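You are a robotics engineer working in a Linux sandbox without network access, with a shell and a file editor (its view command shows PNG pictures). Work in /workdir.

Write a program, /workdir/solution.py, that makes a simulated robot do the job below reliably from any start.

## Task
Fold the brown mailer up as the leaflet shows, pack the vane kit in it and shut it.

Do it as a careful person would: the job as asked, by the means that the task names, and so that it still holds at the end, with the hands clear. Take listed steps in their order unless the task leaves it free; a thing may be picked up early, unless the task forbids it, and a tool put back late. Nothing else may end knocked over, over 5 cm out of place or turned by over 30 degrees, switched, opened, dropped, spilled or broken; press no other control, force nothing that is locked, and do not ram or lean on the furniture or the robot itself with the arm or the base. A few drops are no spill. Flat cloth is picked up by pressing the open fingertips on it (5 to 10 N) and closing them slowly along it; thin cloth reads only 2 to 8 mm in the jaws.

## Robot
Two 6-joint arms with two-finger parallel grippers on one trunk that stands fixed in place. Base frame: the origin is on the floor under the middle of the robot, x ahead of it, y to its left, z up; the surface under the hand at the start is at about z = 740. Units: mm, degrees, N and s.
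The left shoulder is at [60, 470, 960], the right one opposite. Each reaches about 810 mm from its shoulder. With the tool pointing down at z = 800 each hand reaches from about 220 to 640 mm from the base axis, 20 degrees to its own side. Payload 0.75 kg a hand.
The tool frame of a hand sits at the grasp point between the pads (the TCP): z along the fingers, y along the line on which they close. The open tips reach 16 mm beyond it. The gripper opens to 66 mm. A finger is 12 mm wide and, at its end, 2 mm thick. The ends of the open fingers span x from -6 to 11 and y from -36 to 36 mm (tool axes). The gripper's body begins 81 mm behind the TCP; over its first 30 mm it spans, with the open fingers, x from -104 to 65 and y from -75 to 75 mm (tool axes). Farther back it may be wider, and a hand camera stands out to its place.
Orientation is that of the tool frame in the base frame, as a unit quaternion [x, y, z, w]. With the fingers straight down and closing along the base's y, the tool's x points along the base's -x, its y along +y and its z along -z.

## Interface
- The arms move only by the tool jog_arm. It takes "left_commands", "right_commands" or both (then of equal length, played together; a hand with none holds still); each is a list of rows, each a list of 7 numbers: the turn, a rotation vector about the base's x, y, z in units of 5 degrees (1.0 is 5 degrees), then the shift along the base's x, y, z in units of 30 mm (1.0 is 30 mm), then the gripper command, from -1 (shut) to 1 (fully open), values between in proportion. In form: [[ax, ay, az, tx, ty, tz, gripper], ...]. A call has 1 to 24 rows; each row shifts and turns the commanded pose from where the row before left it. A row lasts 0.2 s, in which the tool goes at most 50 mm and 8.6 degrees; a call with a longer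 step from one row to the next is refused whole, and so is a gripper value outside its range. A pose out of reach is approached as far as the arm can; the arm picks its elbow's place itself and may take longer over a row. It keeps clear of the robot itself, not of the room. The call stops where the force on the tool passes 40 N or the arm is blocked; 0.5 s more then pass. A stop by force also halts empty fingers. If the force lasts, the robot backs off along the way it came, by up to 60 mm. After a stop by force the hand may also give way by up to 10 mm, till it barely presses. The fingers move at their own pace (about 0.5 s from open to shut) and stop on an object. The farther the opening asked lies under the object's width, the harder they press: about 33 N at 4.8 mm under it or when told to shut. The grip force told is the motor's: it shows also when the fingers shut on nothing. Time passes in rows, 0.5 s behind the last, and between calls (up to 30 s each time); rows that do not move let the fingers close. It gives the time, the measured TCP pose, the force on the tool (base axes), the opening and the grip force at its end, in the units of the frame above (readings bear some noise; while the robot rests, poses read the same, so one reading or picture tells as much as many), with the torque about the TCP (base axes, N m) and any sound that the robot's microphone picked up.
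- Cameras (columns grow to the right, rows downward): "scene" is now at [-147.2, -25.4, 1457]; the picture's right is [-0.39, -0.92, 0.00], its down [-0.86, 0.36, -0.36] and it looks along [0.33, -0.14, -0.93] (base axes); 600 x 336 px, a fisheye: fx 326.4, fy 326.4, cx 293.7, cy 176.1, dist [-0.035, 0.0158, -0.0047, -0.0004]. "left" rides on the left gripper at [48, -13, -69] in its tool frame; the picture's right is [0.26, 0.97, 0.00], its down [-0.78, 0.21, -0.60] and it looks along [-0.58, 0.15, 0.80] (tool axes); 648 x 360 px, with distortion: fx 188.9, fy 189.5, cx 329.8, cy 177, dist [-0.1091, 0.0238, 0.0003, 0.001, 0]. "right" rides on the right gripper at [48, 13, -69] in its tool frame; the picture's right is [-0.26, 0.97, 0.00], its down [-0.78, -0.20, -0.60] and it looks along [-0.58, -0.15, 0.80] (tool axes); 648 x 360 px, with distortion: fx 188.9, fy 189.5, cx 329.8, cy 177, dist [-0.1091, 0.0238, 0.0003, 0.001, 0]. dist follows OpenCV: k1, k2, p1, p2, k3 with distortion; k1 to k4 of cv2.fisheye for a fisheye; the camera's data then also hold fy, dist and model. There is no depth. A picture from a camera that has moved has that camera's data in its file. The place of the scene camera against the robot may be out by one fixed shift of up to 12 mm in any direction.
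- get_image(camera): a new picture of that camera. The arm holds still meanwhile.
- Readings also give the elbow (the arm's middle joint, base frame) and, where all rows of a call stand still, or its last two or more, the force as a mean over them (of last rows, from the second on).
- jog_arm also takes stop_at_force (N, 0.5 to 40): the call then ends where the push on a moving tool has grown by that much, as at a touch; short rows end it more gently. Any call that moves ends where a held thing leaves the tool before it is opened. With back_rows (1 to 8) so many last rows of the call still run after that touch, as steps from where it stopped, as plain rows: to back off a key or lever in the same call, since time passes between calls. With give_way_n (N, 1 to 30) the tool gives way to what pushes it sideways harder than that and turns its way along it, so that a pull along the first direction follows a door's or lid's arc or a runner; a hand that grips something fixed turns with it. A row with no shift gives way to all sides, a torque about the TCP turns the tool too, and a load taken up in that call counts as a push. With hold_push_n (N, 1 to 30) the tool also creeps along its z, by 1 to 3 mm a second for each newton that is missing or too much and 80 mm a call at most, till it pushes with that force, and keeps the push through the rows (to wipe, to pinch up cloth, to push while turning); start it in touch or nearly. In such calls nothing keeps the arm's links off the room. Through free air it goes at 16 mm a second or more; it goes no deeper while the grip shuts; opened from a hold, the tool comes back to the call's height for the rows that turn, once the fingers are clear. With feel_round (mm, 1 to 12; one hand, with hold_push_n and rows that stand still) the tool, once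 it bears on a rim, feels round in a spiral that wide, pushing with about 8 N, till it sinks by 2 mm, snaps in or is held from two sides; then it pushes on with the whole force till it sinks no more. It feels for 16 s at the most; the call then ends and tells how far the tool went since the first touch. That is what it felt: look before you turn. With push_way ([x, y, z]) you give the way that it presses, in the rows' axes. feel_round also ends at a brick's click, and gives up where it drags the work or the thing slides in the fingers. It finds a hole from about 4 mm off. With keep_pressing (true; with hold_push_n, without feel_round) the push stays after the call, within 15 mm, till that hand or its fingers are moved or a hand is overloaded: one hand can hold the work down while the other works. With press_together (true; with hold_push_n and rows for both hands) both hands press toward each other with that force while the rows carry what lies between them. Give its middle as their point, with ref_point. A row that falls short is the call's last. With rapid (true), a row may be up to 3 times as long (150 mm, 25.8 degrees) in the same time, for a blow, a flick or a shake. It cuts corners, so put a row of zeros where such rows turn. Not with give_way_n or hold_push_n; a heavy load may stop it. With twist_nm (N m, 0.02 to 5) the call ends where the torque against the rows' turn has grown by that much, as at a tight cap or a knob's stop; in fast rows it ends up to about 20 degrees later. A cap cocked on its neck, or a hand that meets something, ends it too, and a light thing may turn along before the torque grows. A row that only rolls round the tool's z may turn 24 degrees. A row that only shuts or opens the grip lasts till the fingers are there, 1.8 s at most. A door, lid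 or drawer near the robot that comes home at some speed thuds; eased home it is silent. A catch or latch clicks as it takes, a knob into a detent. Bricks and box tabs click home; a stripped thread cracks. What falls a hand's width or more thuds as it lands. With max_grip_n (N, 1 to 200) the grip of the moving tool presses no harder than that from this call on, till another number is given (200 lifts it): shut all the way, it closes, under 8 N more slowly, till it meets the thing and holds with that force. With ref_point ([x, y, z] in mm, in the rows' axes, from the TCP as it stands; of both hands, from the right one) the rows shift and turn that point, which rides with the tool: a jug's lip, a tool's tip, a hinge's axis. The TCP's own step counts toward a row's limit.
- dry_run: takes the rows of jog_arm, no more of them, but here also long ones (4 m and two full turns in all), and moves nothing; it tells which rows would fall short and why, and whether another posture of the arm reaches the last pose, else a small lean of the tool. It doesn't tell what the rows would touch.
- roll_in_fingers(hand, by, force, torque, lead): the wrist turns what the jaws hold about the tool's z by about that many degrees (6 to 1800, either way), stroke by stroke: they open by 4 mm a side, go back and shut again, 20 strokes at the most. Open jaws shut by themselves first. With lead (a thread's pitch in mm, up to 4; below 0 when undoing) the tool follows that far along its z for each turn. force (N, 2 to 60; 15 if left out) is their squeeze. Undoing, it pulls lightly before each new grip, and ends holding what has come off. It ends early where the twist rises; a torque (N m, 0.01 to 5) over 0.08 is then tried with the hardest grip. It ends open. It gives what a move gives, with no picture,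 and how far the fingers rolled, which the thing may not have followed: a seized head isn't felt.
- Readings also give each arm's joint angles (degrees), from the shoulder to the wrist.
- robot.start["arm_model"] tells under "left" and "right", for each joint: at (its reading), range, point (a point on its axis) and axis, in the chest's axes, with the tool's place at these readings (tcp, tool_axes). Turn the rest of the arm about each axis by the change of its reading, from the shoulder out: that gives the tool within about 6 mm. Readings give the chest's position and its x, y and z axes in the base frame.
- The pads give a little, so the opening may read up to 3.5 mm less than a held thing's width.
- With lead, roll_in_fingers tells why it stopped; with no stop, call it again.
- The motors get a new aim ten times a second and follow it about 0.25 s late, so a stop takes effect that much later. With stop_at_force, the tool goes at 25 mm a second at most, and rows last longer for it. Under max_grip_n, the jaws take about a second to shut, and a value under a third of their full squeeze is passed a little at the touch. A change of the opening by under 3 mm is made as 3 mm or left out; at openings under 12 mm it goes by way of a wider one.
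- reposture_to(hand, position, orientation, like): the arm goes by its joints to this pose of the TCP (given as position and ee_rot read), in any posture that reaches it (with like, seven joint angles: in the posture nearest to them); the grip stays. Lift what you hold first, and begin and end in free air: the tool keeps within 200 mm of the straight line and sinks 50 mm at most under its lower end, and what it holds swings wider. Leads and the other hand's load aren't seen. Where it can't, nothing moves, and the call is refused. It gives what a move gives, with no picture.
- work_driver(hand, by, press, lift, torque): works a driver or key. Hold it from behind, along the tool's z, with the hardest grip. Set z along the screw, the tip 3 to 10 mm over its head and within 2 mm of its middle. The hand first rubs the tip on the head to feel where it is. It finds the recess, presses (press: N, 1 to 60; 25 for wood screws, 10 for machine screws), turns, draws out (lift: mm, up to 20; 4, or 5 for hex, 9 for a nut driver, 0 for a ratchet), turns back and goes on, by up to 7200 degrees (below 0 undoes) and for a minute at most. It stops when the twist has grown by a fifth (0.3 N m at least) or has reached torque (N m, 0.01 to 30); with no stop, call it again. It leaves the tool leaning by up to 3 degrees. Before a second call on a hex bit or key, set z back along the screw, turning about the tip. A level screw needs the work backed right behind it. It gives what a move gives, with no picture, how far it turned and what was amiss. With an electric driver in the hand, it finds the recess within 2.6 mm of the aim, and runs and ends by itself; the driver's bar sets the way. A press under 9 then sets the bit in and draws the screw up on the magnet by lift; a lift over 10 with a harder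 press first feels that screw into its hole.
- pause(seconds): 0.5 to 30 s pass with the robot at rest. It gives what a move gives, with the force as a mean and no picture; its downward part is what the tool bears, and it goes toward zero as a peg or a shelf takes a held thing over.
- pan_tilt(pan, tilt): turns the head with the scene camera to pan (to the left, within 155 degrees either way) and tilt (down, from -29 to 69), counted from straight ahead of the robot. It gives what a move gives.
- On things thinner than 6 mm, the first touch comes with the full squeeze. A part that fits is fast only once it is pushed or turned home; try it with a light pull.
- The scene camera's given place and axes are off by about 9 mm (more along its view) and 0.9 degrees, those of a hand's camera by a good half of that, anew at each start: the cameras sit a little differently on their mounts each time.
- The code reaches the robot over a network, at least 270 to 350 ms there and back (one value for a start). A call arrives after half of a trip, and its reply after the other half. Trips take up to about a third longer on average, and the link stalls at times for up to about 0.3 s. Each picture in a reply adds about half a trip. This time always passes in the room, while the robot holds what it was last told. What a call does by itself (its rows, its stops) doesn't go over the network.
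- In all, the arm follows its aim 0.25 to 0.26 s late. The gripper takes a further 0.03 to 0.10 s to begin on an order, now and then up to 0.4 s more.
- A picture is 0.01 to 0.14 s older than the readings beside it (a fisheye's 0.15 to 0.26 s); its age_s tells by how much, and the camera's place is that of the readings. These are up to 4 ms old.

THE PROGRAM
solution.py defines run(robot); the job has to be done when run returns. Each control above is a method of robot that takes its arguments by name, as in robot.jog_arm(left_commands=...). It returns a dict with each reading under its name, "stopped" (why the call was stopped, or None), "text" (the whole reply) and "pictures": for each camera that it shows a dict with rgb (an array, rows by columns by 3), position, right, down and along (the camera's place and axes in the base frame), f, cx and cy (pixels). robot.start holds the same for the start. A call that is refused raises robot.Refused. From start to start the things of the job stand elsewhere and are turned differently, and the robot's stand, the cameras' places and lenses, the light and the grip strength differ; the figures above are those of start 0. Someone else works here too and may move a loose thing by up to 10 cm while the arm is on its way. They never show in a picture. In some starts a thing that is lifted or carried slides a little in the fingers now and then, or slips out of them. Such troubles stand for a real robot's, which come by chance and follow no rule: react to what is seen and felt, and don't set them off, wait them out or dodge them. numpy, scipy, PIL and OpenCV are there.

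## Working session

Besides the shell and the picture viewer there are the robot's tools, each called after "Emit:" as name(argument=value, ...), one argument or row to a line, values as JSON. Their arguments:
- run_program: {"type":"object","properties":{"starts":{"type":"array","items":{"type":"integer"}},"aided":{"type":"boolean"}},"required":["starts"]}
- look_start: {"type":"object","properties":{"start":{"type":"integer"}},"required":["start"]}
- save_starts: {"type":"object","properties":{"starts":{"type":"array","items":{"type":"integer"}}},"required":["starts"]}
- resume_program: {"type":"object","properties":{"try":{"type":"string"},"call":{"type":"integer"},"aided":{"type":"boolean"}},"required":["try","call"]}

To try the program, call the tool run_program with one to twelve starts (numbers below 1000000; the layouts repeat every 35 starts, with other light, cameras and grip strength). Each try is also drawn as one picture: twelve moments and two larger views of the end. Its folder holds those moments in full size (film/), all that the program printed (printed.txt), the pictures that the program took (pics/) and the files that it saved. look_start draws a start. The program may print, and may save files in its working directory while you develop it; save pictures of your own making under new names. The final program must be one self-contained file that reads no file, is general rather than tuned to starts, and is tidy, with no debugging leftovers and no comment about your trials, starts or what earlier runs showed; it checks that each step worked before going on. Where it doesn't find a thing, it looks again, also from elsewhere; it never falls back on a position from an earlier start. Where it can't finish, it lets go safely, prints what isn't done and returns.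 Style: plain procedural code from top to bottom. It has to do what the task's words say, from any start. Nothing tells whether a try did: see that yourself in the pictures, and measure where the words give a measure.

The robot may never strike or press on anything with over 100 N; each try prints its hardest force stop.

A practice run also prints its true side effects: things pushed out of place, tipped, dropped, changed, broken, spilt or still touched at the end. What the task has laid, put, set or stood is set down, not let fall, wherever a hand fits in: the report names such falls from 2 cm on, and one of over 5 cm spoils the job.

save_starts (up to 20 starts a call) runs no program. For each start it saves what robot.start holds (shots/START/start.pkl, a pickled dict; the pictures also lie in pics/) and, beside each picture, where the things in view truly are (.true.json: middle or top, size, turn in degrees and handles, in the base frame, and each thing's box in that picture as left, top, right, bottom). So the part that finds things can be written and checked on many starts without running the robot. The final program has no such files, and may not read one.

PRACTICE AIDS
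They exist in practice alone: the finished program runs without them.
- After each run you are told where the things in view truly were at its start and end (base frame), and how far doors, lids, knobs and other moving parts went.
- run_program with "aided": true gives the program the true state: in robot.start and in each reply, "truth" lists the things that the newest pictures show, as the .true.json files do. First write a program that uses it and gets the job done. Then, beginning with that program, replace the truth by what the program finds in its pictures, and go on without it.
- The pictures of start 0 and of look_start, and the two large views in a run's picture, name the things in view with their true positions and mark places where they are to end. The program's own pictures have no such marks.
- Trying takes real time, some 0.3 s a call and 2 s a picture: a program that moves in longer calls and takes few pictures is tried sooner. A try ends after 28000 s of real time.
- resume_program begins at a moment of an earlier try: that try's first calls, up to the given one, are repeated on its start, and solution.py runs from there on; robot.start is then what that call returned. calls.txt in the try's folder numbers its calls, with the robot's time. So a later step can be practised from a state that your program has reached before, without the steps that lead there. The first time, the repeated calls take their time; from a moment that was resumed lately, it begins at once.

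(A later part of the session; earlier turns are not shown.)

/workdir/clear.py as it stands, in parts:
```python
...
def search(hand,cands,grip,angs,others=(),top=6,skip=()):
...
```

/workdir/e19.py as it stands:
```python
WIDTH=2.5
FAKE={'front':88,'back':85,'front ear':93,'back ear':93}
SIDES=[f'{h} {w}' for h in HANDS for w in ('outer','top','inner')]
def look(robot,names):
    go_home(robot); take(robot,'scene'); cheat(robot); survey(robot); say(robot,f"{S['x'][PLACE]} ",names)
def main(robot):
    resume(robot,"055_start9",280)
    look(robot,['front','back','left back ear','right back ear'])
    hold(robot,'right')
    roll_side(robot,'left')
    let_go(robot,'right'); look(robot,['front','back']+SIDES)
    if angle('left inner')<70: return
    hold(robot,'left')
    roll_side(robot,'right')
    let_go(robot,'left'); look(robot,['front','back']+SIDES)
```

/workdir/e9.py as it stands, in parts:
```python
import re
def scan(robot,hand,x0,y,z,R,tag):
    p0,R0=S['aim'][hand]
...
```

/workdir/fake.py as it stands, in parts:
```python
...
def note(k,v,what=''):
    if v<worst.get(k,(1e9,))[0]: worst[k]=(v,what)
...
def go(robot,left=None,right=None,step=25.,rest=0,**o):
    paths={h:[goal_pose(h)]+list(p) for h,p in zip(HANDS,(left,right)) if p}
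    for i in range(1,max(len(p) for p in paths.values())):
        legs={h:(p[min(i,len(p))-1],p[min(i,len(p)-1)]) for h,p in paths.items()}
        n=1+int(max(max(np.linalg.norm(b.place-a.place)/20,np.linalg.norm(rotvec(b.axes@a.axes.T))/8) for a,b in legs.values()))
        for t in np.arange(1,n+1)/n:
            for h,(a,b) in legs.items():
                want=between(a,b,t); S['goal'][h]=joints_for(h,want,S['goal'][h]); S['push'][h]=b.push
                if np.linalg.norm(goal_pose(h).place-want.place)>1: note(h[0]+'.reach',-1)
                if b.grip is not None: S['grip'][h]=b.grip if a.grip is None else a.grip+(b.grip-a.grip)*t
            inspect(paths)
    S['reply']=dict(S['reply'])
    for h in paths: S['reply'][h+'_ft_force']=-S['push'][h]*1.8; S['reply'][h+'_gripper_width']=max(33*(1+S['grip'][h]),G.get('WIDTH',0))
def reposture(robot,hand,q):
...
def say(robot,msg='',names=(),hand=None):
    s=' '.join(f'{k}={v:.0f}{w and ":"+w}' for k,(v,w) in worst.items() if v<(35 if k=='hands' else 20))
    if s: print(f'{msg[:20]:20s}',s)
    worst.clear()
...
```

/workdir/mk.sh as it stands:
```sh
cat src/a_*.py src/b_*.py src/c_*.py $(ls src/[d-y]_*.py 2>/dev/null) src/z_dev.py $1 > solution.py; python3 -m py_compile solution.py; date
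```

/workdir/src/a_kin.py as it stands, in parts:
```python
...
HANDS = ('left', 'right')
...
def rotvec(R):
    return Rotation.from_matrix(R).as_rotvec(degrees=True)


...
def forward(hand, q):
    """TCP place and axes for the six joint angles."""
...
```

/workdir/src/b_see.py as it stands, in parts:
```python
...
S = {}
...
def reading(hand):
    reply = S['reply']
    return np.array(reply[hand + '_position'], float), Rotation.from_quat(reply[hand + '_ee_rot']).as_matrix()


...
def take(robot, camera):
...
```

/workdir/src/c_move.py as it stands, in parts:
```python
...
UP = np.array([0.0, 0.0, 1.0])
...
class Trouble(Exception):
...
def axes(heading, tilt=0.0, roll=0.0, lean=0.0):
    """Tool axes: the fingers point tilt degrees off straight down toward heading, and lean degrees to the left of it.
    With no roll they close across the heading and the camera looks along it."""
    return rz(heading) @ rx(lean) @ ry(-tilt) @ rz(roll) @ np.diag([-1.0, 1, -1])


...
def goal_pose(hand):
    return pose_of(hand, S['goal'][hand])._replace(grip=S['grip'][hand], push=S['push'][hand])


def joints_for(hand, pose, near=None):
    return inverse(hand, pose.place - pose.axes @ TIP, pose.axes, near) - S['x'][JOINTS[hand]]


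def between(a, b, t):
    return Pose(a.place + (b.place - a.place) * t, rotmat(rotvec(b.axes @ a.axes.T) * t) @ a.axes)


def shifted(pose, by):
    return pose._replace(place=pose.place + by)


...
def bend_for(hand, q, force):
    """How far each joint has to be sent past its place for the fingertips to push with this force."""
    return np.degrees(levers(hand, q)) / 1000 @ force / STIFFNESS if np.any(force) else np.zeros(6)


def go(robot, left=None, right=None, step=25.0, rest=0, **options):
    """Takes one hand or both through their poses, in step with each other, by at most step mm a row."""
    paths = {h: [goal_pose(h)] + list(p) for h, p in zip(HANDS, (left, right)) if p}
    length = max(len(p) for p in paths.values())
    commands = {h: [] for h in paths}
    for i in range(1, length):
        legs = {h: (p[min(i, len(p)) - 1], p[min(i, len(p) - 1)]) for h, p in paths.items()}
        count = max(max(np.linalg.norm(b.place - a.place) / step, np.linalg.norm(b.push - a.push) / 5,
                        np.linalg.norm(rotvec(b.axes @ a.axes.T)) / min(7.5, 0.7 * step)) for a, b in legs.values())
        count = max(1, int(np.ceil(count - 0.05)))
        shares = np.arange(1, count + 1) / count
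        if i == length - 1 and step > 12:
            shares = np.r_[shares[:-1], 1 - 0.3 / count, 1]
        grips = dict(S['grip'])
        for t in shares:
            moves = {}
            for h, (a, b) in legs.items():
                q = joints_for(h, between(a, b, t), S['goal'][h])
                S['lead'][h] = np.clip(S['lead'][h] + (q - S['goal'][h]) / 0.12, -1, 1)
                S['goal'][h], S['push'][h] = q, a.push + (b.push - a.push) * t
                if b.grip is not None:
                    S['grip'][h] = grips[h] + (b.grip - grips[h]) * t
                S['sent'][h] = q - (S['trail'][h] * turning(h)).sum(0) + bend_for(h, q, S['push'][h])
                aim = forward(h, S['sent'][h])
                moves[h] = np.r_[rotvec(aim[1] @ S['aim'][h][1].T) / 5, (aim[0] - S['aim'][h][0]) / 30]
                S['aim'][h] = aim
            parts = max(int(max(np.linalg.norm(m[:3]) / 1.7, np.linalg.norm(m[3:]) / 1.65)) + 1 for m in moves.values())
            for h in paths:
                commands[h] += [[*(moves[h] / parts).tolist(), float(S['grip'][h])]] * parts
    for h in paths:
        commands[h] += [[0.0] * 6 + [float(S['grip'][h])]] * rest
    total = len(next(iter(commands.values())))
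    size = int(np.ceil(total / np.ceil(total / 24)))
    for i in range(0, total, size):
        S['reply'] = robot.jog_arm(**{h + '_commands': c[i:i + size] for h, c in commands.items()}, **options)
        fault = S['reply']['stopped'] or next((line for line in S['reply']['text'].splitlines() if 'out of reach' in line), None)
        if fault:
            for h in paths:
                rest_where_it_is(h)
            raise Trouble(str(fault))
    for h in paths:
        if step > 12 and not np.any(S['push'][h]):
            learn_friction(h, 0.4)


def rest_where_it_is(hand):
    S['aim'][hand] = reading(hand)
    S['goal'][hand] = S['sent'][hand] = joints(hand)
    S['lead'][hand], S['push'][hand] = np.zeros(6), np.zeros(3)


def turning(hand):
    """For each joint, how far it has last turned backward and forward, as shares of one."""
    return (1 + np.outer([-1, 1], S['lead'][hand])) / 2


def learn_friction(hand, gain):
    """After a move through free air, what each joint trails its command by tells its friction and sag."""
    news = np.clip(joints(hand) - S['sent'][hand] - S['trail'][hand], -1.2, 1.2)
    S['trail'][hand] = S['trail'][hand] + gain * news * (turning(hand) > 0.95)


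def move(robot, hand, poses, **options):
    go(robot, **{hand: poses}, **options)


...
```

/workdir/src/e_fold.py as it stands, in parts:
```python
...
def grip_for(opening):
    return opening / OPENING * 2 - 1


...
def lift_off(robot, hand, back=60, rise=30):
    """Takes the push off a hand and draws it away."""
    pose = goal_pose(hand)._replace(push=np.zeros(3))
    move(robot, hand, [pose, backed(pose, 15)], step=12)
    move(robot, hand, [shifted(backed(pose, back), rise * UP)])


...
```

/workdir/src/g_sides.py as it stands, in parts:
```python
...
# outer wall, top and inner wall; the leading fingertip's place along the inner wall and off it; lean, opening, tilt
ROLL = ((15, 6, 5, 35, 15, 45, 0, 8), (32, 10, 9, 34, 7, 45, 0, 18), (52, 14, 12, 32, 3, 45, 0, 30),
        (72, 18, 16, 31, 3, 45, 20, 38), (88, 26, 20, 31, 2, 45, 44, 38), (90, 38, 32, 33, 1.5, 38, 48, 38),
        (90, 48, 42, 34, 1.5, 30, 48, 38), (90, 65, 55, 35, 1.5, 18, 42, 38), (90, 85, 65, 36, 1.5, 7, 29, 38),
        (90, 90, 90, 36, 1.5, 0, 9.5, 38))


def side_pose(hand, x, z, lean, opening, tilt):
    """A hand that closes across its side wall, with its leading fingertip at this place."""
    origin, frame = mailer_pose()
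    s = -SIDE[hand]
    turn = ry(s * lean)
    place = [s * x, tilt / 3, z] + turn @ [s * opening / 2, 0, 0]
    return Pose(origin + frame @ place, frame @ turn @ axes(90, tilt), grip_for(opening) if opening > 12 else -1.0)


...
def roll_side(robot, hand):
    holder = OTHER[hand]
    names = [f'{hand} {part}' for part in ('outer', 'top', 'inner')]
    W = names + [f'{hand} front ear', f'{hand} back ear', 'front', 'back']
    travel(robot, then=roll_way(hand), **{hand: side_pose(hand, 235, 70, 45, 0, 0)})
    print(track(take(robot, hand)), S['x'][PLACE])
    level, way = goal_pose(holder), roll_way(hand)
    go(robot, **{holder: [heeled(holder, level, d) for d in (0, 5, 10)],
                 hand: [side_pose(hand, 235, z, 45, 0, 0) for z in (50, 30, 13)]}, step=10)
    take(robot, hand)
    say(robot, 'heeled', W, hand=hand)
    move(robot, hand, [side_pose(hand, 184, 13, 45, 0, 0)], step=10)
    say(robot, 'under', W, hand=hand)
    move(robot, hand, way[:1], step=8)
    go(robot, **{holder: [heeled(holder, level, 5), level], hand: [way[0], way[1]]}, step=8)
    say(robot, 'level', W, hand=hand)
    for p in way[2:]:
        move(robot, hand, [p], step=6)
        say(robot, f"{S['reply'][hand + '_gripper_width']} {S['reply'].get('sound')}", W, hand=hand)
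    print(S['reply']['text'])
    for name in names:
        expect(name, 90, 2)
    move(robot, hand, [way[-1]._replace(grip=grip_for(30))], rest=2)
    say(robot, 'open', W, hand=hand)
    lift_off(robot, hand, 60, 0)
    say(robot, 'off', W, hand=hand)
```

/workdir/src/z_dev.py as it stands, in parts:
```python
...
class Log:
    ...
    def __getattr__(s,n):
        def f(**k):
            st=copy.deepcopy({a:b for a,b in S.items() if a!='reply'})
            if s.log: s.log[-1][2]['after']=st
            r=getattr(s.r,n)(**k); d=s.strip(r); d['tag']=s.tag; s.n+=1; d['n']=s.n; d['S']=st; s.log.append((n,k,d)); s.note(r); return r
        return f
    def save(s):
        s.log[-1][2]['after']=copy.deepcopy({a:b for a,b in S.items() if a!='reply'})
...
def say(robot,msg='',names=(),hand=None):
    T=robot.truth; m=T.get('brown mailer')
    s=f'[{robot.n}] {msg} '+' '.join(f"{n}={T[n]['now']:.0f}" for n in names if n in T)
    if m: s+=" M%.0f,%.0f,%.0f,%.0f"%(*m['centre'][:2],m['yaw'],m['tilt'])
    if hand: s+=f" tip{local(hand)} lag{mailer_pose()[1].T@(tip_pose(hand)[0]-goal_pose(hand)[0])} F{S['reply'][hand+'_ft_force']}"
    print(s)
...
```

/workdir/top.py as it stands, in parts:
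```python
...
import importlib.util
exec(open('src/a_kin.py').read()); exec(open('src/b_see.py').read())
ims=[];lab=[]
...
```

View /workdir/runs/056_start9/film.png

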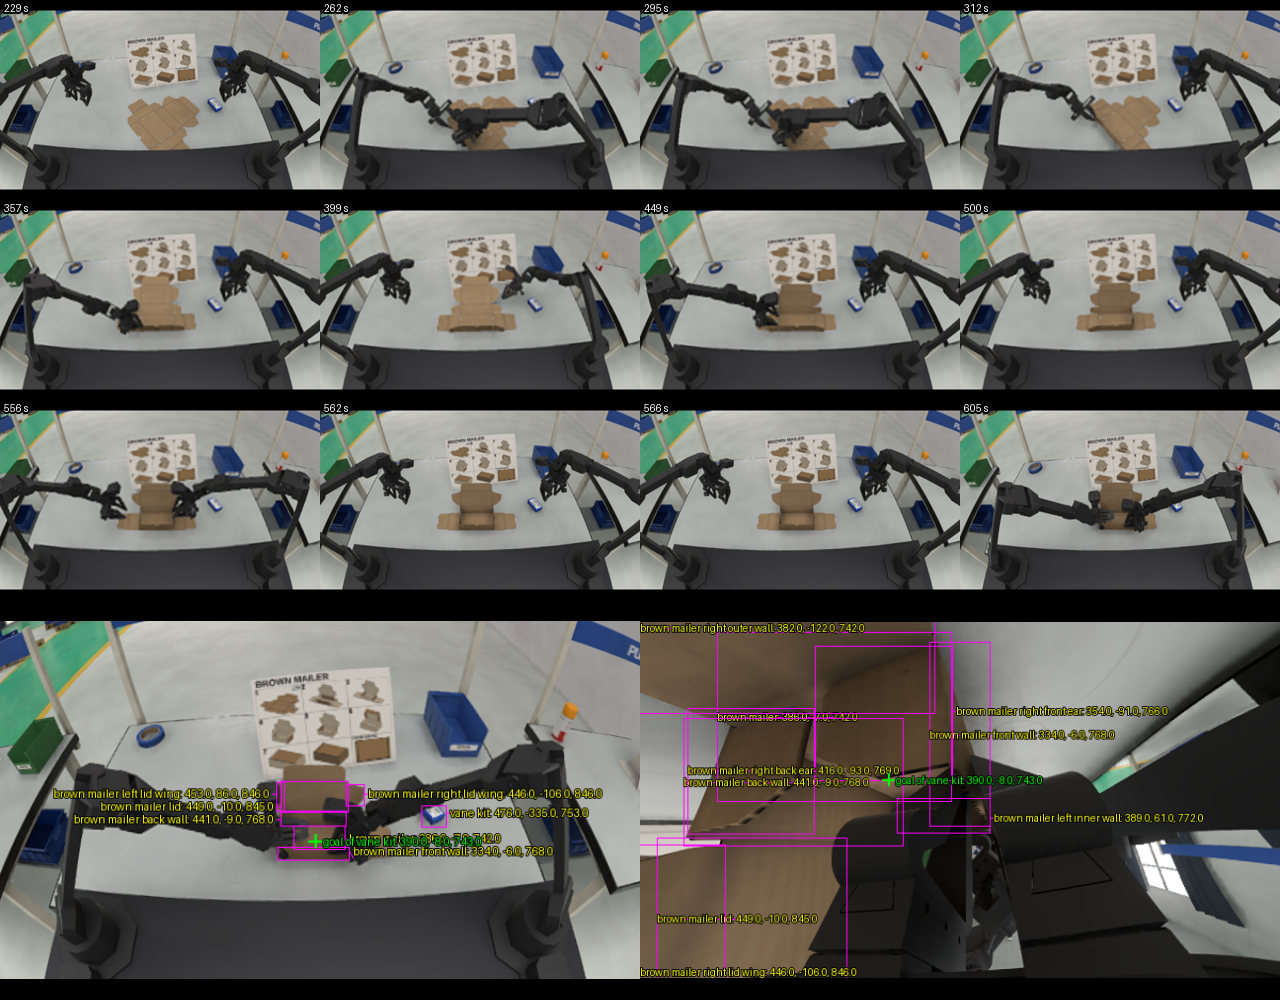

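```bash
cd /workdir && python3 - <<'EOF'
s=open('src/c_move.py').read()
a=s.index('def go(robot'); b=s.index('def rest_where_it_is')
s=s[:a]+'''def go(robot, left=None, right=None, step=25.0, rest=0, **options):
    """Takes one hand or both through their poses, in step with each other, by at most step mm a row."""
    paths = {h: [goal_pose(h)] + list(p) for h, p in zip(HANDS, (left, right)) if p}
    length = max(len(p) for p in paths.values())
    aims = []
    for i in range(1, length):
        legs = {h: (p[min(i, len(p)) - 1], p[min(i, len(p) - 1)]) for h, p in paths.items()}
        count = max(max(np.linalg.norm(b.place - a.place) / step, np.linalg.norm(b.push - a.push) / 5,
                        np.linalg.norm(rotvec(b.axes @ a.axes.T)) / min(7.5, 0.7 * step)) for a, b in legs.values())
        count = max(1, int(np.ceil(count - 0.05)))
        shares = np.arange(1, count + 1) / count
        if i == length - 1 and step > 12:
            shares = np.r_[shares[:-1], 1 - 0.3 / count, 1]
        grips = dict(S['grip'])
        for t in shares:
            for h, (a, b) in legs.items():
                q = joints_for(h, between(a, b, t), S['goal'][h])
                S['lead'][h] = np.clip(S['lead'][h] + (q - S['goal'][h]) / 0.12, -1, 1)
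                S['goal'][h], S['push'][h] = q, a.push + (b.push - a.push) * t
                if b.grip is not None:
                    S['grip'][h] = grips[h] + (b.grip - grips[h]) * t
                S['sent'][h] = q - (S['trail'][h] * turning(h)).sum(0) + bend_for(h, q, S['push'][h])
            aims.append({h: (*forward(h, S['sent'][h]), S['grip'][h]) for h in paths})
    send(robot, aims + aims[-1:] * rest, options)
    for h in paths:
        if step > 12 and not np.any(S['push'][h]):
            learn_friction(h, 0.4)


def send(robot, aims, options):
    """Turns aims into rows and plays them. A card that slides off a finger stops a call; the rest is played on."""
    hands = list(aims[0])
    while aims:
        rows, origins = [], []
        for i, aim in enumerate(aims):
            last = aims[i - 1] if i else S['aim']
            steps = {h: np.r_[rotvec(aim[h][1] @ last[h][1].T) / 5, (aim[h][0] - last[h][0]) / 30] for h in hands}
            parts = max(int(max(np.linalg.norm(s[:3]) / 1.7, np.linalg.norm(s[3:]) / 1.65)) + 1 for s in steps.values())
            if len(rows) + parts > 24 or (len(rows) > 12 and len(aims) > 24 and len(aims) - i < 5):
                break
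            rows += [{h: [*(steps[h] / parts).round(6).tolist(), float(aim[h][2])] for h in hands}] * parts
            origins += [i] * parts
        S['reply'] = robot.jog_arm(**{h + '_commands': [row[h] for row in rows] for h in hands}, **options)
        fault = S['reply']['stopped'] or next((line for line in S['reply']['text'].splitlines() if 'out of reach' in line), None)
        slipped = fault and re.search(r'row (\\d+).*held thing left', S['reply']['text'])
        if slipped:
            S['aim'].update({h: reading(h) for h in hands})
            aims = aims[origins[int(slipped[1]) - 1]:]
        elif fault:
            for h in hands:
                rest_where_it_is(h)
            raise Trouble(str(fault))
        else:
            S['aim'].update({h: aim[:2] for h, aim in aims[origins[-1]].items()})
            aims = aims[origins[-1] + 1:]


'''+s[b:]
open('src/c_move.py','w').write(s)
s=open('src/a_kin.py').read()
s='import re\n'+s
open('src/a_kin.py','w').write(s)
s=open('src/z_dev.py').read()
s=s.replace("s.note(r); return r","s.note(r)\n            if r.get('stopped'): print(f'[{s.n}] STOP',r['stopped'][:90])\n            return r")
open('src/z_dev.py','w').write(s)
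EOF
python3 fake.py e19.py >/dev/null; sh mk.sh e19.py
```

```text
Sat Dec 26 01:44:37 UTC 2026
```

Emit:
resume_program(
  try="055_start9",
  call=280,
  aided=true,
)

```text
start 9: the program ran to its end; ended at 628 s after 36 calls; force stops 0; side effects: none; picture: runs/057_start9/film.png
truly, at the start (base frame, mm): brown mailer middle [349.0, 27.0, 741.0], turned -67.0 degrees; vane kit middle [481.0, -197.0, 753.0], turned -141.0 degrees; brown mailer inside top [352.0, 29.0, 743.0], turned -67.0 degrees; brown mailer right front ear middle [319.0, -102.0, 741.0], turned to -0.0 degrees (shut 90.0, open 0.0); brown mailer left outer wall middle [304.0, 133.0, 741.0], turned to -0.0 degrees (shut 90.0, open 0.0); brown mailer left wall top middle [292.0, 160.0, 741.0], turned to 0.0 degrees (shut 90.0, open 0.0); brown mailer left back ear middle [378.0, 156.0, 741.0], turned to 0.0 degrees (shut 90.0, open 0.0); brown mailer left inner wall middle [281.0, 187.0, 741.0], turned to 0.0 degrees (shut 90.0, open 0.0); brown mailer right wall top middle [405.0, -106.0, 741.0], turned to 0.0 degrees (shut 90.0, open 0.0); brown mailer right inner wall middle [416.0, -133.0, 741.0], turned to 0.0 degrees (shut 90.0, open 0.0); brown mailer right outer wall middle [393.0, -79.0, 741.0], turned to -0.0 degrees (shut 90.0, open 0.0); brown mailer left front ear middle [235.0, 96.0, 741.0], turned to -0.0 degrees (shut 90.0, open 0.0); brown mailer back wall middle [422.0, 58.0, 741.0], turned to -0.0 degrees (shut 90.0, open 0.0); brown mailer front wall middle [276.0, -4.0, 741.0], turned to 0.0 degrees (shut 90.0, open 0.0); brown mailer left lid wing middle [456.0, 177.0, 741.0], turned to 0.0 degrees (shut 90.0, open 0.0); brown mailer right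 back ear middle [462.0, -42.0, 741.0], turned to 0.0 degrees (shut 90.0, open 0.0)
truly, at the end (base frame, mm): brown mailer middle [384.0, -8.0, 741.0], turned -89.0 degrees; vane kit middle [476.0, -335.0, 753.0], turned -155.0 degrees; brown mailer inside top [388.0, -8.0, 743.0], turned -89.0 degrees; brown mailer right lid wing middle [449.0, -103.0, 846.0], turned to -0.3 degrees (shut 90.0, open 0.0); brown mailer right inner wall middle [386.0, -182.0, 743.0], turned to 0.2 degrees (shut 90.0, open 0.0); brown mailer left wall top middle [382.0, 113.0, 786.0], turned to 54.5 degrees (shut 90.0, open 0.0); brown mailer left lid wing middle [446.0, 89.0, 846.0], turned to -0.9 degrees (shut 90.0, open 0.0); brown mailer left inner wall middle [382.0, 92.0, 806.0], turned to 34.9 degrees (shut 90.0, open 0.0); brown mailer right wall top middle [386.0, -153.0, 742.0], turned to 0.0 degrees (shut 90.0, open 0.0); brown mailer right front ear middle [354.0, -93.0, 768.0], turned to 90.6 degrees (shut 90.0, open 0.0); brown mailer right outer wall middle [385.0, -123.0, 742.0], turned to 0.6 degrees (shut 90.0, open 0.0); brown mailer left outer wall middle [382.0, 97.0, 762.0], turned to 51.2 degrees (shut 90.0, open 0.0); brown mailer right back ear middle [417.0, -92.0, 769.0], turned to 91.5 degrees (shut 90.0, open 0.0); brown mailer left front ear middle [352.0, 77.0, 768.0], turned to 89.2 degrees (shut 90.0, open 0.0); brown mailer left back ear middle [415.0, 78.0, 769.0], turned to 88.4 degrees (shut 90.0, open 0.0); brown mailer tuck flap middle [455.0, -7.0, 918.0], turned to 0.1 degrees (shut 90.0, open 0.0)
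truly, parts that move: brown mailer right front ear turns from 90 (shut) to 0 (open) degrees: -0 at the start, -0 to 90.7 on the way, 90.6 at the end; brown mailer left outer wall turns from 90 (shut) to 0 (open) degrees: -0 at the start, -0 to 90.9 on the way, 51.2 at the end; brown mailer left wall top turns from 90 (shut) to 0 (open) degrees: 0 at the start, -0.2 to 95.4 on the way, 54.5 at the end; brown mailer left back ear turns from 90 (shut) to 0 (open) degrees: 0 at the start, 0 to 97.2 on the way, 88.4 at the end; brown mailer left inner wall turns from 90 (shut) to 0 (open) degrees: 0 at the start, 0 to 66.5 on the way, 34.9 at the end; brown mailer right wall top turns from 90 (shut) to 0 (open) degrees: 0 at the start, -0.1 to 0 on the way, 0 at the end; brown mailer right inner wall turns from 90 (shut) to 0 (open) degrees: 0 at the start, 0 to 0.2 on the way, 0.2 at the end; brown mailer right outer wall turns from 90 (shut) to 0 (open) degrees: -0 at the start, -0 to 9.1 on the way, 0.6 at the end
t=91 back=83 M384,-8,-91,0 tip[-109.    13.7   81.4] lag[-2.9  1.  -0.8] F[-1.1, 3.7, 2.5]
[300] 43.4 None left outer=91 left top=27 left inner=12 left front ear=100 left back ear=97 front=91 back=83 M384,-8,-91,0 tip[-86.1  15.7  69.3] lag[-3.3  3.   0.5] F[-2.4, 5.5, 2.5]
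[301] 46.5 None left outer=91 left top=56 left inner=12 left front ear=101 left back ear=97 front=91 back=83 M385,-8,-91,0 tip[-75.4  15.5  59.2] lag[-3.   2.8  1.5] F[-1.9, 5.4, 2.6]
[302] 46.5 None left outer=91 left top=74 left inner=12 left front ear=101 left back ear=97 front=91 back=83 M385,-7,-91,0 tip[-71.2  15.1  51.1] lag[-1.3  2.4  2.6] F[-0.9, 2.5, 4.2]
[303] 42.0 None left outer=91 left top=89 left inner=24 left front ear=102 left back ear=97 front=91 back=84 M385,-7,-91,0 tip[-71.   16.6  39. ] lag[-0.1  3.9  4.4] F[-1.9, 4.8, 6.3]
[304] 26.9 None left outer=91 left top=90 left inner=60 left front ear=97 left back ear=94 front=91 back=84 M386,-8,-92,0 tip[-76.6  16.8  27.5] lag[-0.1  4.2  4.8] F[-0.9, 3.4, 4.1]
[305] 19.6 None left outer=89 left top=94 left inner=66 left front ear=89 left back ear=89 front=90 back=85 M386,-8,-92,0 tip[-79.8  15.2  25.3] lag[4.9 2.5 7. ] F[-1.6, 4.2, 7.2]
time_s: 605.8
left_position: [391.5, 63.2, 780.3]
left_ee_rot: [0.031, 0.944, -0.022, 0.327]
left_ft_force: [-1.6, 4.2, 7.2]
left_torque: [-0.69, -0.06, -0.2]
left_gripper_width: 19.6
left_gripper_force: 33.1
left_joint angles: [62.1, 39.7, 0.0, 96.2, 120.4, -36.6, -74.5]
left_elbow: [171.0, 260.0, 1152.9]
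right_position: [323.9, -47.9, 777.7]
right_ee_rot: [0.686, -0.659, -0.204, -0.231]
right_ft_force: [-1.2, -3.9, 10.6]
right_torque: [0.23, 0.15, 0.0]
right_gripper_width: 1.8
right_gripper_force: 33.0
right_joint angles: [49.7, 33.7, 0.0, 108.4, 70.1, 22.6, -105.5]
right_elbow: [200.1, -305.1, 1176.0]
left joints allow a turn about the tool's z of: [100.0, -250.0]
chest position: [-0.2, -0.3, 959.9]
chest axes: [[1.0, 0.0, 0.0002], [0.0, 1.0, 0.0001], [-0.0002, -0.0001, 1.0]]
head pan, tilt: [-0.1, 50.0]
[306] open left outer=89 left top=95 left inner=65 left front ear=89 left back ear=90 front=90 back=85 M386,-8,-92,0 tip[-81.5  13.4  20. ] lag[3.1 0.8 1.7] F[-0.3, 1.6, 2.9]
[308] off left outer=80 left top=67 left inner=41 left front ear=89 left back ear=88 front=90 back=84 M384,-5,-90,0 tip[-85.7 -22.6  60.2] lag[-1.   1.7 -5.4] F[3.6, -2.8, -1.4]
[316] [386.7  -6.7 -89.9]  front=87 back=84 left outer=51 left top=54 left inner=35 right outer=1 right top=0 right inner=0 M384,-8,-89,0
```

```bash
cd /workdir && python3 - <<'EOF'
s=open('src/g_sides.py').read()
a=s.index('ROLL = '); b=s.index('def side_pose')
s=s[:a]+'''ROLL = ((15, 6, 5, 35, 15, 45, 0, 8), (32, 10, 9, 34, 7, 45, 0, 18), (52, 14, 12, 32, 3, 45, 0, 30),
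        (72, 18, 16, 31, 3, 45, 20, 38), (88, 28, 16, 31, 3, 45, 44, 38), (90, 55, 15, 31, 4, 38, 48, 38),
        (90, 72, 18, 31, 4.5, 30, 49, 38), (90, 82, 38, 31, 4.5, 15, 43, 38), (90, 82, 63, 31, 3, 4, 32, 38))


'''+s[b:]
a=s.index("    for p in way[2:]:"); b=s.index("    for name in names:")
s=s[:a]+'''    move(robot, hand, way[2:-1], step=6)
    say(robot, f"{S['reply'][hand + '_gripper_width']}", W, hand=hand)
    way += [side_pose(hand, x, z, 0, 93 - min(x, 79), 38) for x, z in ((67, 29.5), (71, 29.5), (75, 29.5), (79, 29.5), (83, 29.5), (87, 29.5))]
    way += [side_pose(hand, 80, z, 0, 9.5, 38) for z in (28, 20)]
    for p in way[8:]:
        move(robot, hand, [p], step=6)
        say(robot, f"{S['reply'][hand + '_gripper_width']} {S['reply'][hand + '_gripper_force']} {S['reply']['text'].splitlines()[-1][:30]}", W[:5], hand=hand)
    take(robot, holder)
'''+s[b:]
s=s.replace("lift_off(robot, hand, 60, 0)","move(robot, hand, [shifted(goal_pose(hand), 60 * UP)])")
open('src/g_sides.py','w').write(s)
s=open('src/z_dev.py').read()
s=s.replace('''f"{n}={T[n]['now']:.0f}" for n in names if n in T''','''f"{''.join(w[0] for w in n.split()) if ' ' in n else n}={T[n]['now']:.0f}" for n in names if n in T''')
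open('src/z_dev.py','w').write(s)
s=open('fake.py').read()
s=s.replace("S['reply'][h+'_ft_force']=","S['reply'][h+'_gripper_force']=0; S['reply'][h+'_ft_force']=")
open('fake.py','w').write(s)
EOF
python3 fake.py e19.py >/dev/null; sh mk.sh e19.py
```

```text
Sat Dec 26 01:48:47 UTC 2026
```

Emit:
resume_program(
  try="055_start9",
  call=280,
  aided=true,
)

```text
start 9: the program ran to its end; ended at 636 s after 40 calls; force stops 0; side effects: none; picture: runs/058_start9/film.png
truly, at the start (base frame, mm): brown mailer middle [349.0, 27.0, 741.0], turned -67.0 degrees; vane kit middle [481.0, -197.0, 753.0], turned -141.0 degrees; brown mailer inside top [352.0, 29.0, 743.0], turned -67.0 degrees; brown mailer right front ear middle [319.0, -102.0, 741.0], turned to -0.0 degrees (shut 90.0, open 0.0); brown mailer left outer wall middle [304.0, 133.0, 741.0], turned to -0.0 degrees (shut 90.0, open 0.0); brown mailer left wall top middle [292.0, 160.0, 741.0], turned to 0.0 degrees (shut 90.0, open 0.0); brown mailer left back ear middle [378.0, 156.0, 741.0], turned to 0.0 degrees (shut 90.0, open 0.0); brown mailer left inner wall middle [281.0, 187.0, 741.0], turned to 0.0 degrees (shut 90.0, open 0.0); brown mailer right wall top middle [405.0, -106.0, 741.0], turned to 0.0 degrees (shut 90.0, open 0.0); brown mailer right inner wall middle [416.0, -133.0, 741.0], turned to 0.0 degrees (shut 90.0, open 0.0); brown mailer right outer wall middle [393.0, -79.0, 741.0], turned to -0.0 degrees (shut 90.0, open 0.0); brown mailer left front ear middle [235.0, 96.0, 741.0], turned to -0.0 degrees (shut 90.0, open 0.0); brown mailer back wall middle [422.0, 58.0, 741.0], turned to -0.0 degrees (shut 90.0, open 0.0); brown mailer front wall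 middle [276.0, -4.0, 741.0], turned to 0.0 degrees (shut 90.0, open 0.0); brown mailer left lid wing middle [456.0, 177.0, 741.0], turned to 0.0 degrees (shut 90.0, open 0.0); brown mailer right back ear middle [462.0, -42.0, 741.0], turned to 0.0 degrees (shut 90.0, open 0.0)
truly, at the end (base frame, mm): brown mailer middle [385.0, -8.0, 741.0], turned -91.0 degrees; vane kit middle [476.0, -335.0, 753.0], turned -155.0 degrees; brown mailer inside top [389.0, -8.0, 743.0], turned -91.0 degrees; brown mailer right lid wing middle [448.0, -104.0, 846.0], turned to -0.3 degrees (shut 90.0, open 0.0); brown mailer right inner wall middle [383.0, -182.0, 743.0], turned to 0.1 degrees (shut 90.0, open 0.0); brown mailer left wall top middle [387.0, 113.0, 786.0], turned to 53.3 degrees (shut 90.0, open 0.0); brown mailer left lid wing middle [450.0, 88.0, 846.0], turned to -0.9 degrees (shut 90.0, open 0.0); brown mailer left inner wall middle [386.0, 87.0, 796.0], turned to 60.4 degrees (shut 90.0, open 0.0); brown mailer right wall top middle [384.0, -152.0, 742.0], turned to -0.1 degrees (shut 90.0, open 0.0); brown mailer right front ear middle [354.0, -92.0, 768.0], turned to 90.6 degrees (shut 90.0, open 0.0); brown mailer left outer wall middle [386.0, 97.0, 762.0], turned to 51.4 degrees (shut 90.0, open 0.0); brown mailer right outer wall middle [384.0, -122.0, 742.0], turned to 0.8 degrees (shut 90.0, open 0.0); brown mailer left front ear middle [355.0, 78.0, 768.0], turned to 89.1 degrees (shut 90.0, open 0.0); brown mailer right back ear middle [417.0, -92.0, 769.0], turned to 91.5 degrees (shut 90.0, open 0.0); brown mailer tuck flap middle [456.0, -8.0, 918.0], turned to 0.1 degrees (shut 90.0, open 0.0); brown mailer left back ear middle [419.0, 78.0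, 769.0], turned to 88.5 degrees (shut 90.0, open 0.0)
truly, parts that move: brown mailer right front ear turns from 90 (shut) to 0 (open) degrees: -0 at the start, -0 to 90.7 on the way, 90.6 at the end; brown mailer left outer wall turns from 90 (shut) to 0 (open) degrees: -0 at the start, -0 to 90.8 on the way, 51.4 at the end; brown mailer left wall top turns from 90 (shut) to 0 (open) degrees: 0 at the start, -0.2 to 94.5 on the way, 53.3 at the end; brown mailer left back ear turns from 90 (shut) to 0 (open) degrees: 0 at the start, 0 to 97.2 on the way, 88.5 at the end; brown mailer left inner wall turns from 90 (shut) to 0 (open) degrees: 0 at the start, 0 to 109.3 on the way, 60.4 at the end; brown mailer right wall top turns from 90 (shut) to 0 (open) degrees: 0 at the start, -0.1 to 0 on the way, -0.1 at the end; brown mailer right inner wall turns from 90 (shut) to 0 (open) degrees: 0 at the start, 0 to 0.1 on the way, 0.1 at the end; brown mailer right outer wall turns from 90 (shut) to 0 (open) degrees: -0 at the start, -0 to 8.8 on the way, 0.8 at the end
6
[289] hold 1.8 front=90 M384,-6,-91,0 tip[ 34.7 -52.7  30.1] lag[-1.3 -0.2  0.8] F[-1.5, -0.3, 9.2]
0.9486166007905138 [384.8  -5.5 -90.9]
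[294] heeled lo=0 lt=-0 li=0 lfe=96 lbe=97 front=90 back=84 M383,-8,-90,9 tip[-236.     2.6   14.3] lag[-1.   2.6  1.3] F[-2.9, 0.7, 1.7]
[295] under lo=0 lt=-0 li=0 lfe=96 lbe=97 front=90 back=84 M383,-8,-90,9 tip[-186.3    2.8   14. ] lag[-2.3  2.8  1. ] F[-2.8, 2.1, 2.1]
[297] level lo=30 lt=10 li=9 lfe=96 lbe=97 front=91 back=84 M384,-9,-91,0 tip[-169.     8.3   52.2] lag[-3.8  2.3 -3.9] F[3.3, 0.3, -2.6]
[299] 43.8 lo=91 lt=90 li=20 lfe=99 lbe=97 front=91 back=84 M385,-8,-91,0 tip[-71.1  15.5  42. ] lag[2.  2.8 3.9] F[-0.9, 4.2, 4.1]
[300] 30.8 0.8 head pan, tilt: [-0.1, 50.0] lo=91 lt=91 li=47 lfe=97 lbe=95 M385,-8,-91,0 tip[-74.5  15.1  35.3] lag[2.7 2.5 4.7] F[-1.8, 2.6, 4.8]
[301] 26.6 0.7 head pan, tilt: [-0.1, 50.0] lo=88 lt=93 li=56 lfe=90 lbe=90 M385,-8,-91,0 tip[-77.8  13.7  32.2] lag[2.2 1.  2.7] F[-0.1, 2.2, 2.2]
[302] 22.0 1.1 head pan, tilt: [-0.1, 50.0] lo=89 lt=94 li=62 lfe=90 lbe=90 M385,-8,-91,0 tip[-79.2  13.7  31.2] lag[2.8 1.1 1.7] F[2.0, -4.9, 1.9]
[303] STOP stopped in row 1 (left hand): the held thing left the tool; the commanded pose is now the 
[304] 14.3 24.6 head pan, tilt: [-0.1, 50.0] lo=90 lt=78 li=90 lfe=90 lbe=90 M385,-8,-91,0 tip[-82.3  13.4  31.7] lag[1.7 0.8 2.2] F[-0.6, -0.4, -2.2]
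[305] 15.4 6.8 head pan, tilt: [-0.1, 50.0] lo=89 lt=82 li=85 lfe=89 lbe=90 M386,-8,-91,0 tip[-82.2  14.4  33. ] lag[3.8 1.8 3.5] F[1.8, -3.1, -0.1]
[306] 15.4 6.5 head pan, tilt: [-0.1, 50.0] lo=89 lt=82 li=86 lfe=89 lbe=90 M385,-7,-91,0 tip[-83.4  13.2  33. ] lag[6.6 0.5 3.5] F[2.4, -7.2, 0.2]
[307] 15.0 5.9 head pan, tilt: [-0.1, 50.0] lo=89 lt=81 li=86 lfe=89 lbe=89 M384,-6,-90,0 tip[-84.7  11.5  33.6] lag[ 9.3 -1.1  4.1] F[0.9, -9.9, -0.6]
[308] 8.4 28.0 head pan, tilt: [-0.1, 50.0] lo=90 lt=71 li=109 lfe=90 lbe=90 M387,-8,-91,0 tip[-85.   15.2  35.2] lag[-0.2  2.5  7.2] F[-1.9, 6.7, 1.0]
[309] 8.4 27.6 head pan, tilt: [-0.1, 50.0] lo=90 lt=71 li=109 lfe=90 lbe=90 M388,-10,-92,0 tip[-82.8  17.7  33.8] lag[ 1.9  5.1 13.8] F[-5.4, 10.5, 8.6]
[311] open lo=87 lt=68 li=84 lfe=89 lbe=89 front=90 back=85 M387,-9,-91,0 tip[-78.7  16.3  30.8] lag[ 6.   3.6 10.8] F[-2.4, 2.7, 2.9]
[312] off lo=52 lt=53 li=60 lfe=89 lbe=88 front=90 back=84 M386,-8,-91,0 tip[-82.1  13.2  79.2] lag[ 2.6  0.5 -0.8] F[-0.4, 0.1, -2.3]
[320] [388.2  -6.3 -91.3]  front=88 back=84 lo=51 lt=53 li=60 ro=1 rt=-0 ri=0 M385,-8,-91,0
```

```bash
cd /workdir && python3 - <<'EOF'
s=open('src/g_sides.py').read()
s=s.replace("(90, 72, 18, 31, 4.5, 30, 49, 38), (90, 82, 38, 31, 4.5, 15, 43, 38), (90, 82, 63, 31, 3, 4, 32, 38))","(90, 74, 16, 32, 4.5, 30, 50, 38), (90, 88, 32, 34, 4.5, 15, 46, 38), (90, 88, 57, 35, 3, 4, 34, 38))")
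a=s.index("    way += [side_pose(hand, x, z, 0"); b=s.index("    for name in names:")
s=s[:a]+'''    def tell(tag): say(robot, f"{tag} {S['reply'][hand + '_gripper_width']} {S['reply'][hand + '_gripper_force']} {[l for l in S['reply']['text'].splitlines() if 'click' in l or 'sound' in l]}", W[:5], hand=hand)
    way += [side_pose(hand, 68, 24, 0, 24, 38), side_pose(hand, 80.5, 25, 0, 9.5, 38)]
    move(robot, hand, way[-3:-1], step=6); tell('')
    move(robot, hand, way[-1:], step=4, rest=1); tell('pinch')
    for grip in (14, 10, 7):
        move(robot, hand, way[-1:], rest=1, max_grip_n=grip); tell(grip)
        move(robot, hand, [way[-1]._replace(push=-12 * UP)], step=4); tell('down')
        if robot.truth[names[1]]['now'] > 85: break
    take(robot, holder)
'''+s[b:]
s=s.replace("grip=grip_for(30))], rest=2)","grip=grip_for(26))], rest=2, max_grip_n=200)")
open('src/g_sides.py','w').write(s)
EOF
sh mk.sh e19.py
```

```text
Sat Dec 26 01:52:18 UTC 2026
```

Emit:
resume_program(
  try="055_start9",
  call=280,
  aided=true,
)

```text
start 9: the program ran to its end; ended at 708 s after 74 calls; force stops 0; side effects: none; picture: runs/059_start9/film.png
truly, at the start (base frame, mm): brown mailer middle [349.0, 27.0, 741.0], turned -67.0 degrees; vane kit middle [481.0, -197.0, 753.0], turned -141.0 degrees; brown mailer inside top [352.0, 29.0, 743.0], turned -67.0 degrees; brown mailer right front ear middle [319.0, -102.0, 741.0], turned to -0.0 degrees (shut 90.0, open 0.0); brown mailer left outer wall middle [304.0, 133.0, 741.0], turned to -0.0 degrees (shut 90.0, open 0.0); brown mailer left wall top middle [292.0, 160.0, 741.0], turned to 0.0 degrees (shut 90.0, open 0.0); brown mailer left back ear middle [378.0, 156.0, 741.0], turned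 to 0.0 degrees (shut 90.0, open 0.0); brown mailer left inner wall middle [281.0, 187.0, 741.0], turned to 0.0 degrees (shut 90.0, open 0.0); brown mailer right wall top middle [405.0, -106.0, 741.0], turned to 0.0 degrees (shut 90.0, open 0.0); brown mailer right inner wall middle [416.0, -133.0, 741.0], turned to 0.0 degrees (shut 90.0, open 0.0); brown mailer right outer wall middle [393.0, -79.0, 741.0], turned to -0.0 degrees (shut 90.0, open 0.0); brown mailer left front ear middle [235.0, 96.0, 741.0], turned to -0.0 degrees (shut 90.0, open 0.0); brown mailer back wall middle [422.0, 58.0, 741.0], turned to -0.0 degrees (shut 90.0, open 0.0); brown mailer front wall middle [276.0, -4.0, 741.0], turned to 0.0 degrees (shut 90.0, open 0.0); brown mailer left lid wing middle [456.0, 177.0, 741.0], turned to 0.0 degrees (shut 90.0, open 0.0); brown mailer right back ear middle [462.0, -42.0, 741.0], turned to 0.0 degrees (shut 90.0, open 0.0)
truly, at the end (base frame, mm): brown mailer middle [384.0, -3.0, 741.0], turned -90.0 degrees; vane kit middle [476.0, -335.0, 753.0], turned -155.0 degrees; brown mailer inside top [388.0, -3.0, 743.0], turned -90.0 degrees; brown mailer right lid wing middle [444.0, -99.0, 846.0], turned to -0.3 degrees (shut 90.0, open 0.0); brown mailer left lid wing middle [445.0, 93.0, 846.0], turned to -0.9 degrees (shut 90.0, open 0.0); brown mailer right wall top middle [384.0, -88.0, 795.0], turned to 77.6 degrees (shut 90.0, open 0.0); brown mailer left wall top middle [385.0, 82.0, 795.0], turned to 78.0 degrees (shut 90.0, open 0.0); brown mailer right outer wall middle [383.0, -91.0, 768.0], turned to 89.6 degrees (shut 90.0, open 0.0); brown mailer right inner wall middle [384.0, -84.0, 770.0], turned to 101.5 degrees (shut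 90.0, open 0.0); brown mailer left outer wall middle [385.0, 86.0, 768.0], turned to 89.6 degrees (shut 90.0, open 0.0); brown mailer left inner wall middle [385.0, 79.0, 770.0], turned to 101.1 degrees (shut 90.0, open 0.0); brown mailer tuck flap middle [450.0, -3.0, 919.0], turned to 0.1 degrees (shut 90.0, open 0.0); brown mailer lid middle [444.0, -3.0, 845.0], turned to 0.3 degrees (shut 90.0, open 0.0); brown mailer front wall middle [332.0, -2.0, 768.0], turned to 90.8 degrees (shut 90.0, open 0.0); brown mailer back wall middle [439.0, -3.0, 768.0], turned to 85.6 degrees (shut 90.0, open 0.0)
truly, parts that move: brown mailer right front ear turns from 90 (shut) to 0 (open) degrees: -0 at the start, -0 to 90.8 on the way, 89.5 at the end; brown mailer left outer wall turns from 90 (shut) to 0 (open) degrees: -0 at the start, -0 to 90.8 on the way, 89.6 at the end; brown mailer left wall top turns from 90 (shut) to 0 (open) degrees: 0 at the start, -0.2 to 91.4 on the way, 78 at the end; brown mailer left back ear turns from 90 (shut) to 0 (open) degrees: 0 at the start, 0 to 97.2 on the way, 89.4 at the end; brown mailer left inner wall turns from 90 (shut) to 0 (open) degrees: 0 at the start, 0 to 110.9 on the way, 101.1 at the end; brown mailer right wall top turns from 90 (shut) to 0 (open) degrees: 0 at the start, -0.1 to 97.6 on the way, 77.6 at the end; brown mailer right inner wall turns from 90 (shut) to 0 (open) degrees: 0 at the start, 0 to 109.7 on the way, 101.5 at the end; brown mailer right outer wall turns from 90 (shut) to 0 (open) degrees: -0 at the start, -0 to 90.5 on the way, 89.6 at the end
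1.2  0.1 -0.5] F[4.6, -0.5, 9.2]
[309] open lo=90 lt=78 li=101 lfe=90 lbe=89 front=90 back=85 M385,-5,-91,0 tip[-84.9   9.   21.1] lag[ 0.4 -3.6 -3.9] F[-0.1, 1.7, -1.1]
[310] off lo=90 lt=78 li=101 lfe=90 lbe=89 front=90 back=85 M385,-5,-91,0 tip[-85.7   8.6  75.3] lag[-0.5 -4.1 -9.7] F[0.7, 0.1, -2.7]
[318] [387.4  -4.  -91.8]  front=90 back=84 lo=90 lt=78 li=101 ro=1 rt=-0 ri=0 M385,-5,-91,0
0.900497512437811 [386.9  -2.7 -91.5] 89.01952983009983
[325] hold 1.8 front=90 M382,-4,-91,0 tip[-37.5 -54.4  27.9] lag[-1.5 -1.9 -1.5] F[1.7, -3.2, 2.0]
0.9435215946843853 [385.4  -3.4 -92.1]
[330] heeled ro=1 rt=-0 ri=0 rfe=91 rbe=92 front=90 back=84 M384,-2,-91,10 tip[235.3   2.2  13. ] lag[ 0.3  2.2 -0. ] F[-2.7, -0.8, 2.6]
[331] under ro=1 rt=-0 ri=0 rfe=91 rbe=92 front=90 back=84 M383,-2,-91,10 tip[184.3   0.9  12.9] lag[ 0.3  0.9 -0.1] F[-2.2, -2.2, 2.3]
[333] level ro=30 rt=10 ri=9 rfe=91 rbe=92 front=91 back=84 M383,-1,-91,0 tip[167.4   7.3  52.3] lag[ 2.2  1.3 -3.7] F[2.9, 0.3, -3.5]
[335] 45.5 ro=90 rt=93 ri=19 rfe=91 rbe=91 front=91 back=84 M384,-2,-90,0 tip[70.8 13.6 38.1] lag[-1.1  1.   2.6] F[0.5, -3.9, 4.3]
[336]  25.2 1.3 [] ro=90 rt=98 ri=57 rfe=91 rbe=90 M384,-2,-90,0 tip[78.3 14.  26.2] lag[-1.7  1.3  2.2] F[-0.5, -2.3, 3.3]
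[337] pinch 12.2 23.3 [] ro=90 rt=70 ri=102 rfe=90 rbe=90 M384,-2,-90,0 tip[82.8 13.1 26. ] lag[-2.4  0.4  1. ] F[-0.6, 0.4, 1.5]
[338] 14 8.4 18.7 [] ro=90 rt=70 ri=110 rfe=90 rbe=90 M384,-2,-90,0 tip[84.8 13.7 26. ] lag[-0.5  1.   1. ] F[1.5, 3.5, 0.1]
[339] down 8.4 18.4 [] ro=90 rt=71 ri=109 rfe=90 rbe=90 M385,-2,-90,0 tip[84.8 13.7 25.8] lag[-0.5  1.   0.8] F[0.8, 0.9, 15.3]
[340] 10 8.4 19.1 [] ro=90 rt=72 ri=108 rfe=90 rbe=90 M384,-2,-90,0 tip[85.2 13.3 25.8] lag[-0.1  0.6  0.8] F[0.8, -1.4, -0.1]
[341] down 8.4 18.7 [] ro=90 rt=72 ri=108 rfe=90 rbe=90 M384,-2,-90,0 tip[85.6 13.2 25.8] lag[0.4 0.5 0.8] F[1.3, 2.5, 14.4]
[342] 7 8.4 18.6 [] ro=90 rt=72 ri=108 rfe=90 rbe=90 M385,-2,-90,0 tip[85.7 13.3 25.9] lag[0.5 0.6 0.9] F[-0.2, 0.1, -0.7]
[343] down 8.4 19.4 [] ro=90 rt=72 ri=108 rfe=90 rbe=90 M385,-3,-90,0 tip[85.8 13.3 25.8] lag[0.6 0.6 0.8] F[3.4, 2.1, 10.0]
[345] open ro=90 rt=78 ri=102 rfe=90 rbe=89 front=91 back=86 M385,-3,-90,0 tip[86.9 11.5 22.1] lag[ 1.6 -1.2 -2.9] F[1.7, 0.4, -1.2]
[346] off ro=90 rt=78 ri=102 rfe=90 rbe=89 front=91 back=86 M385,-3,-90,0 tip[87.6 10.4 77.6] lag[ 2.4 -2.2 -7.4] F[0.4, 0.1, -3.4]
[354] [386.6  -2.1 -91. ]  front=91 back=86 lo=90 lt=78 li=101 ro=90 rt=78 ri=102 M384,-3,-90,0
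```

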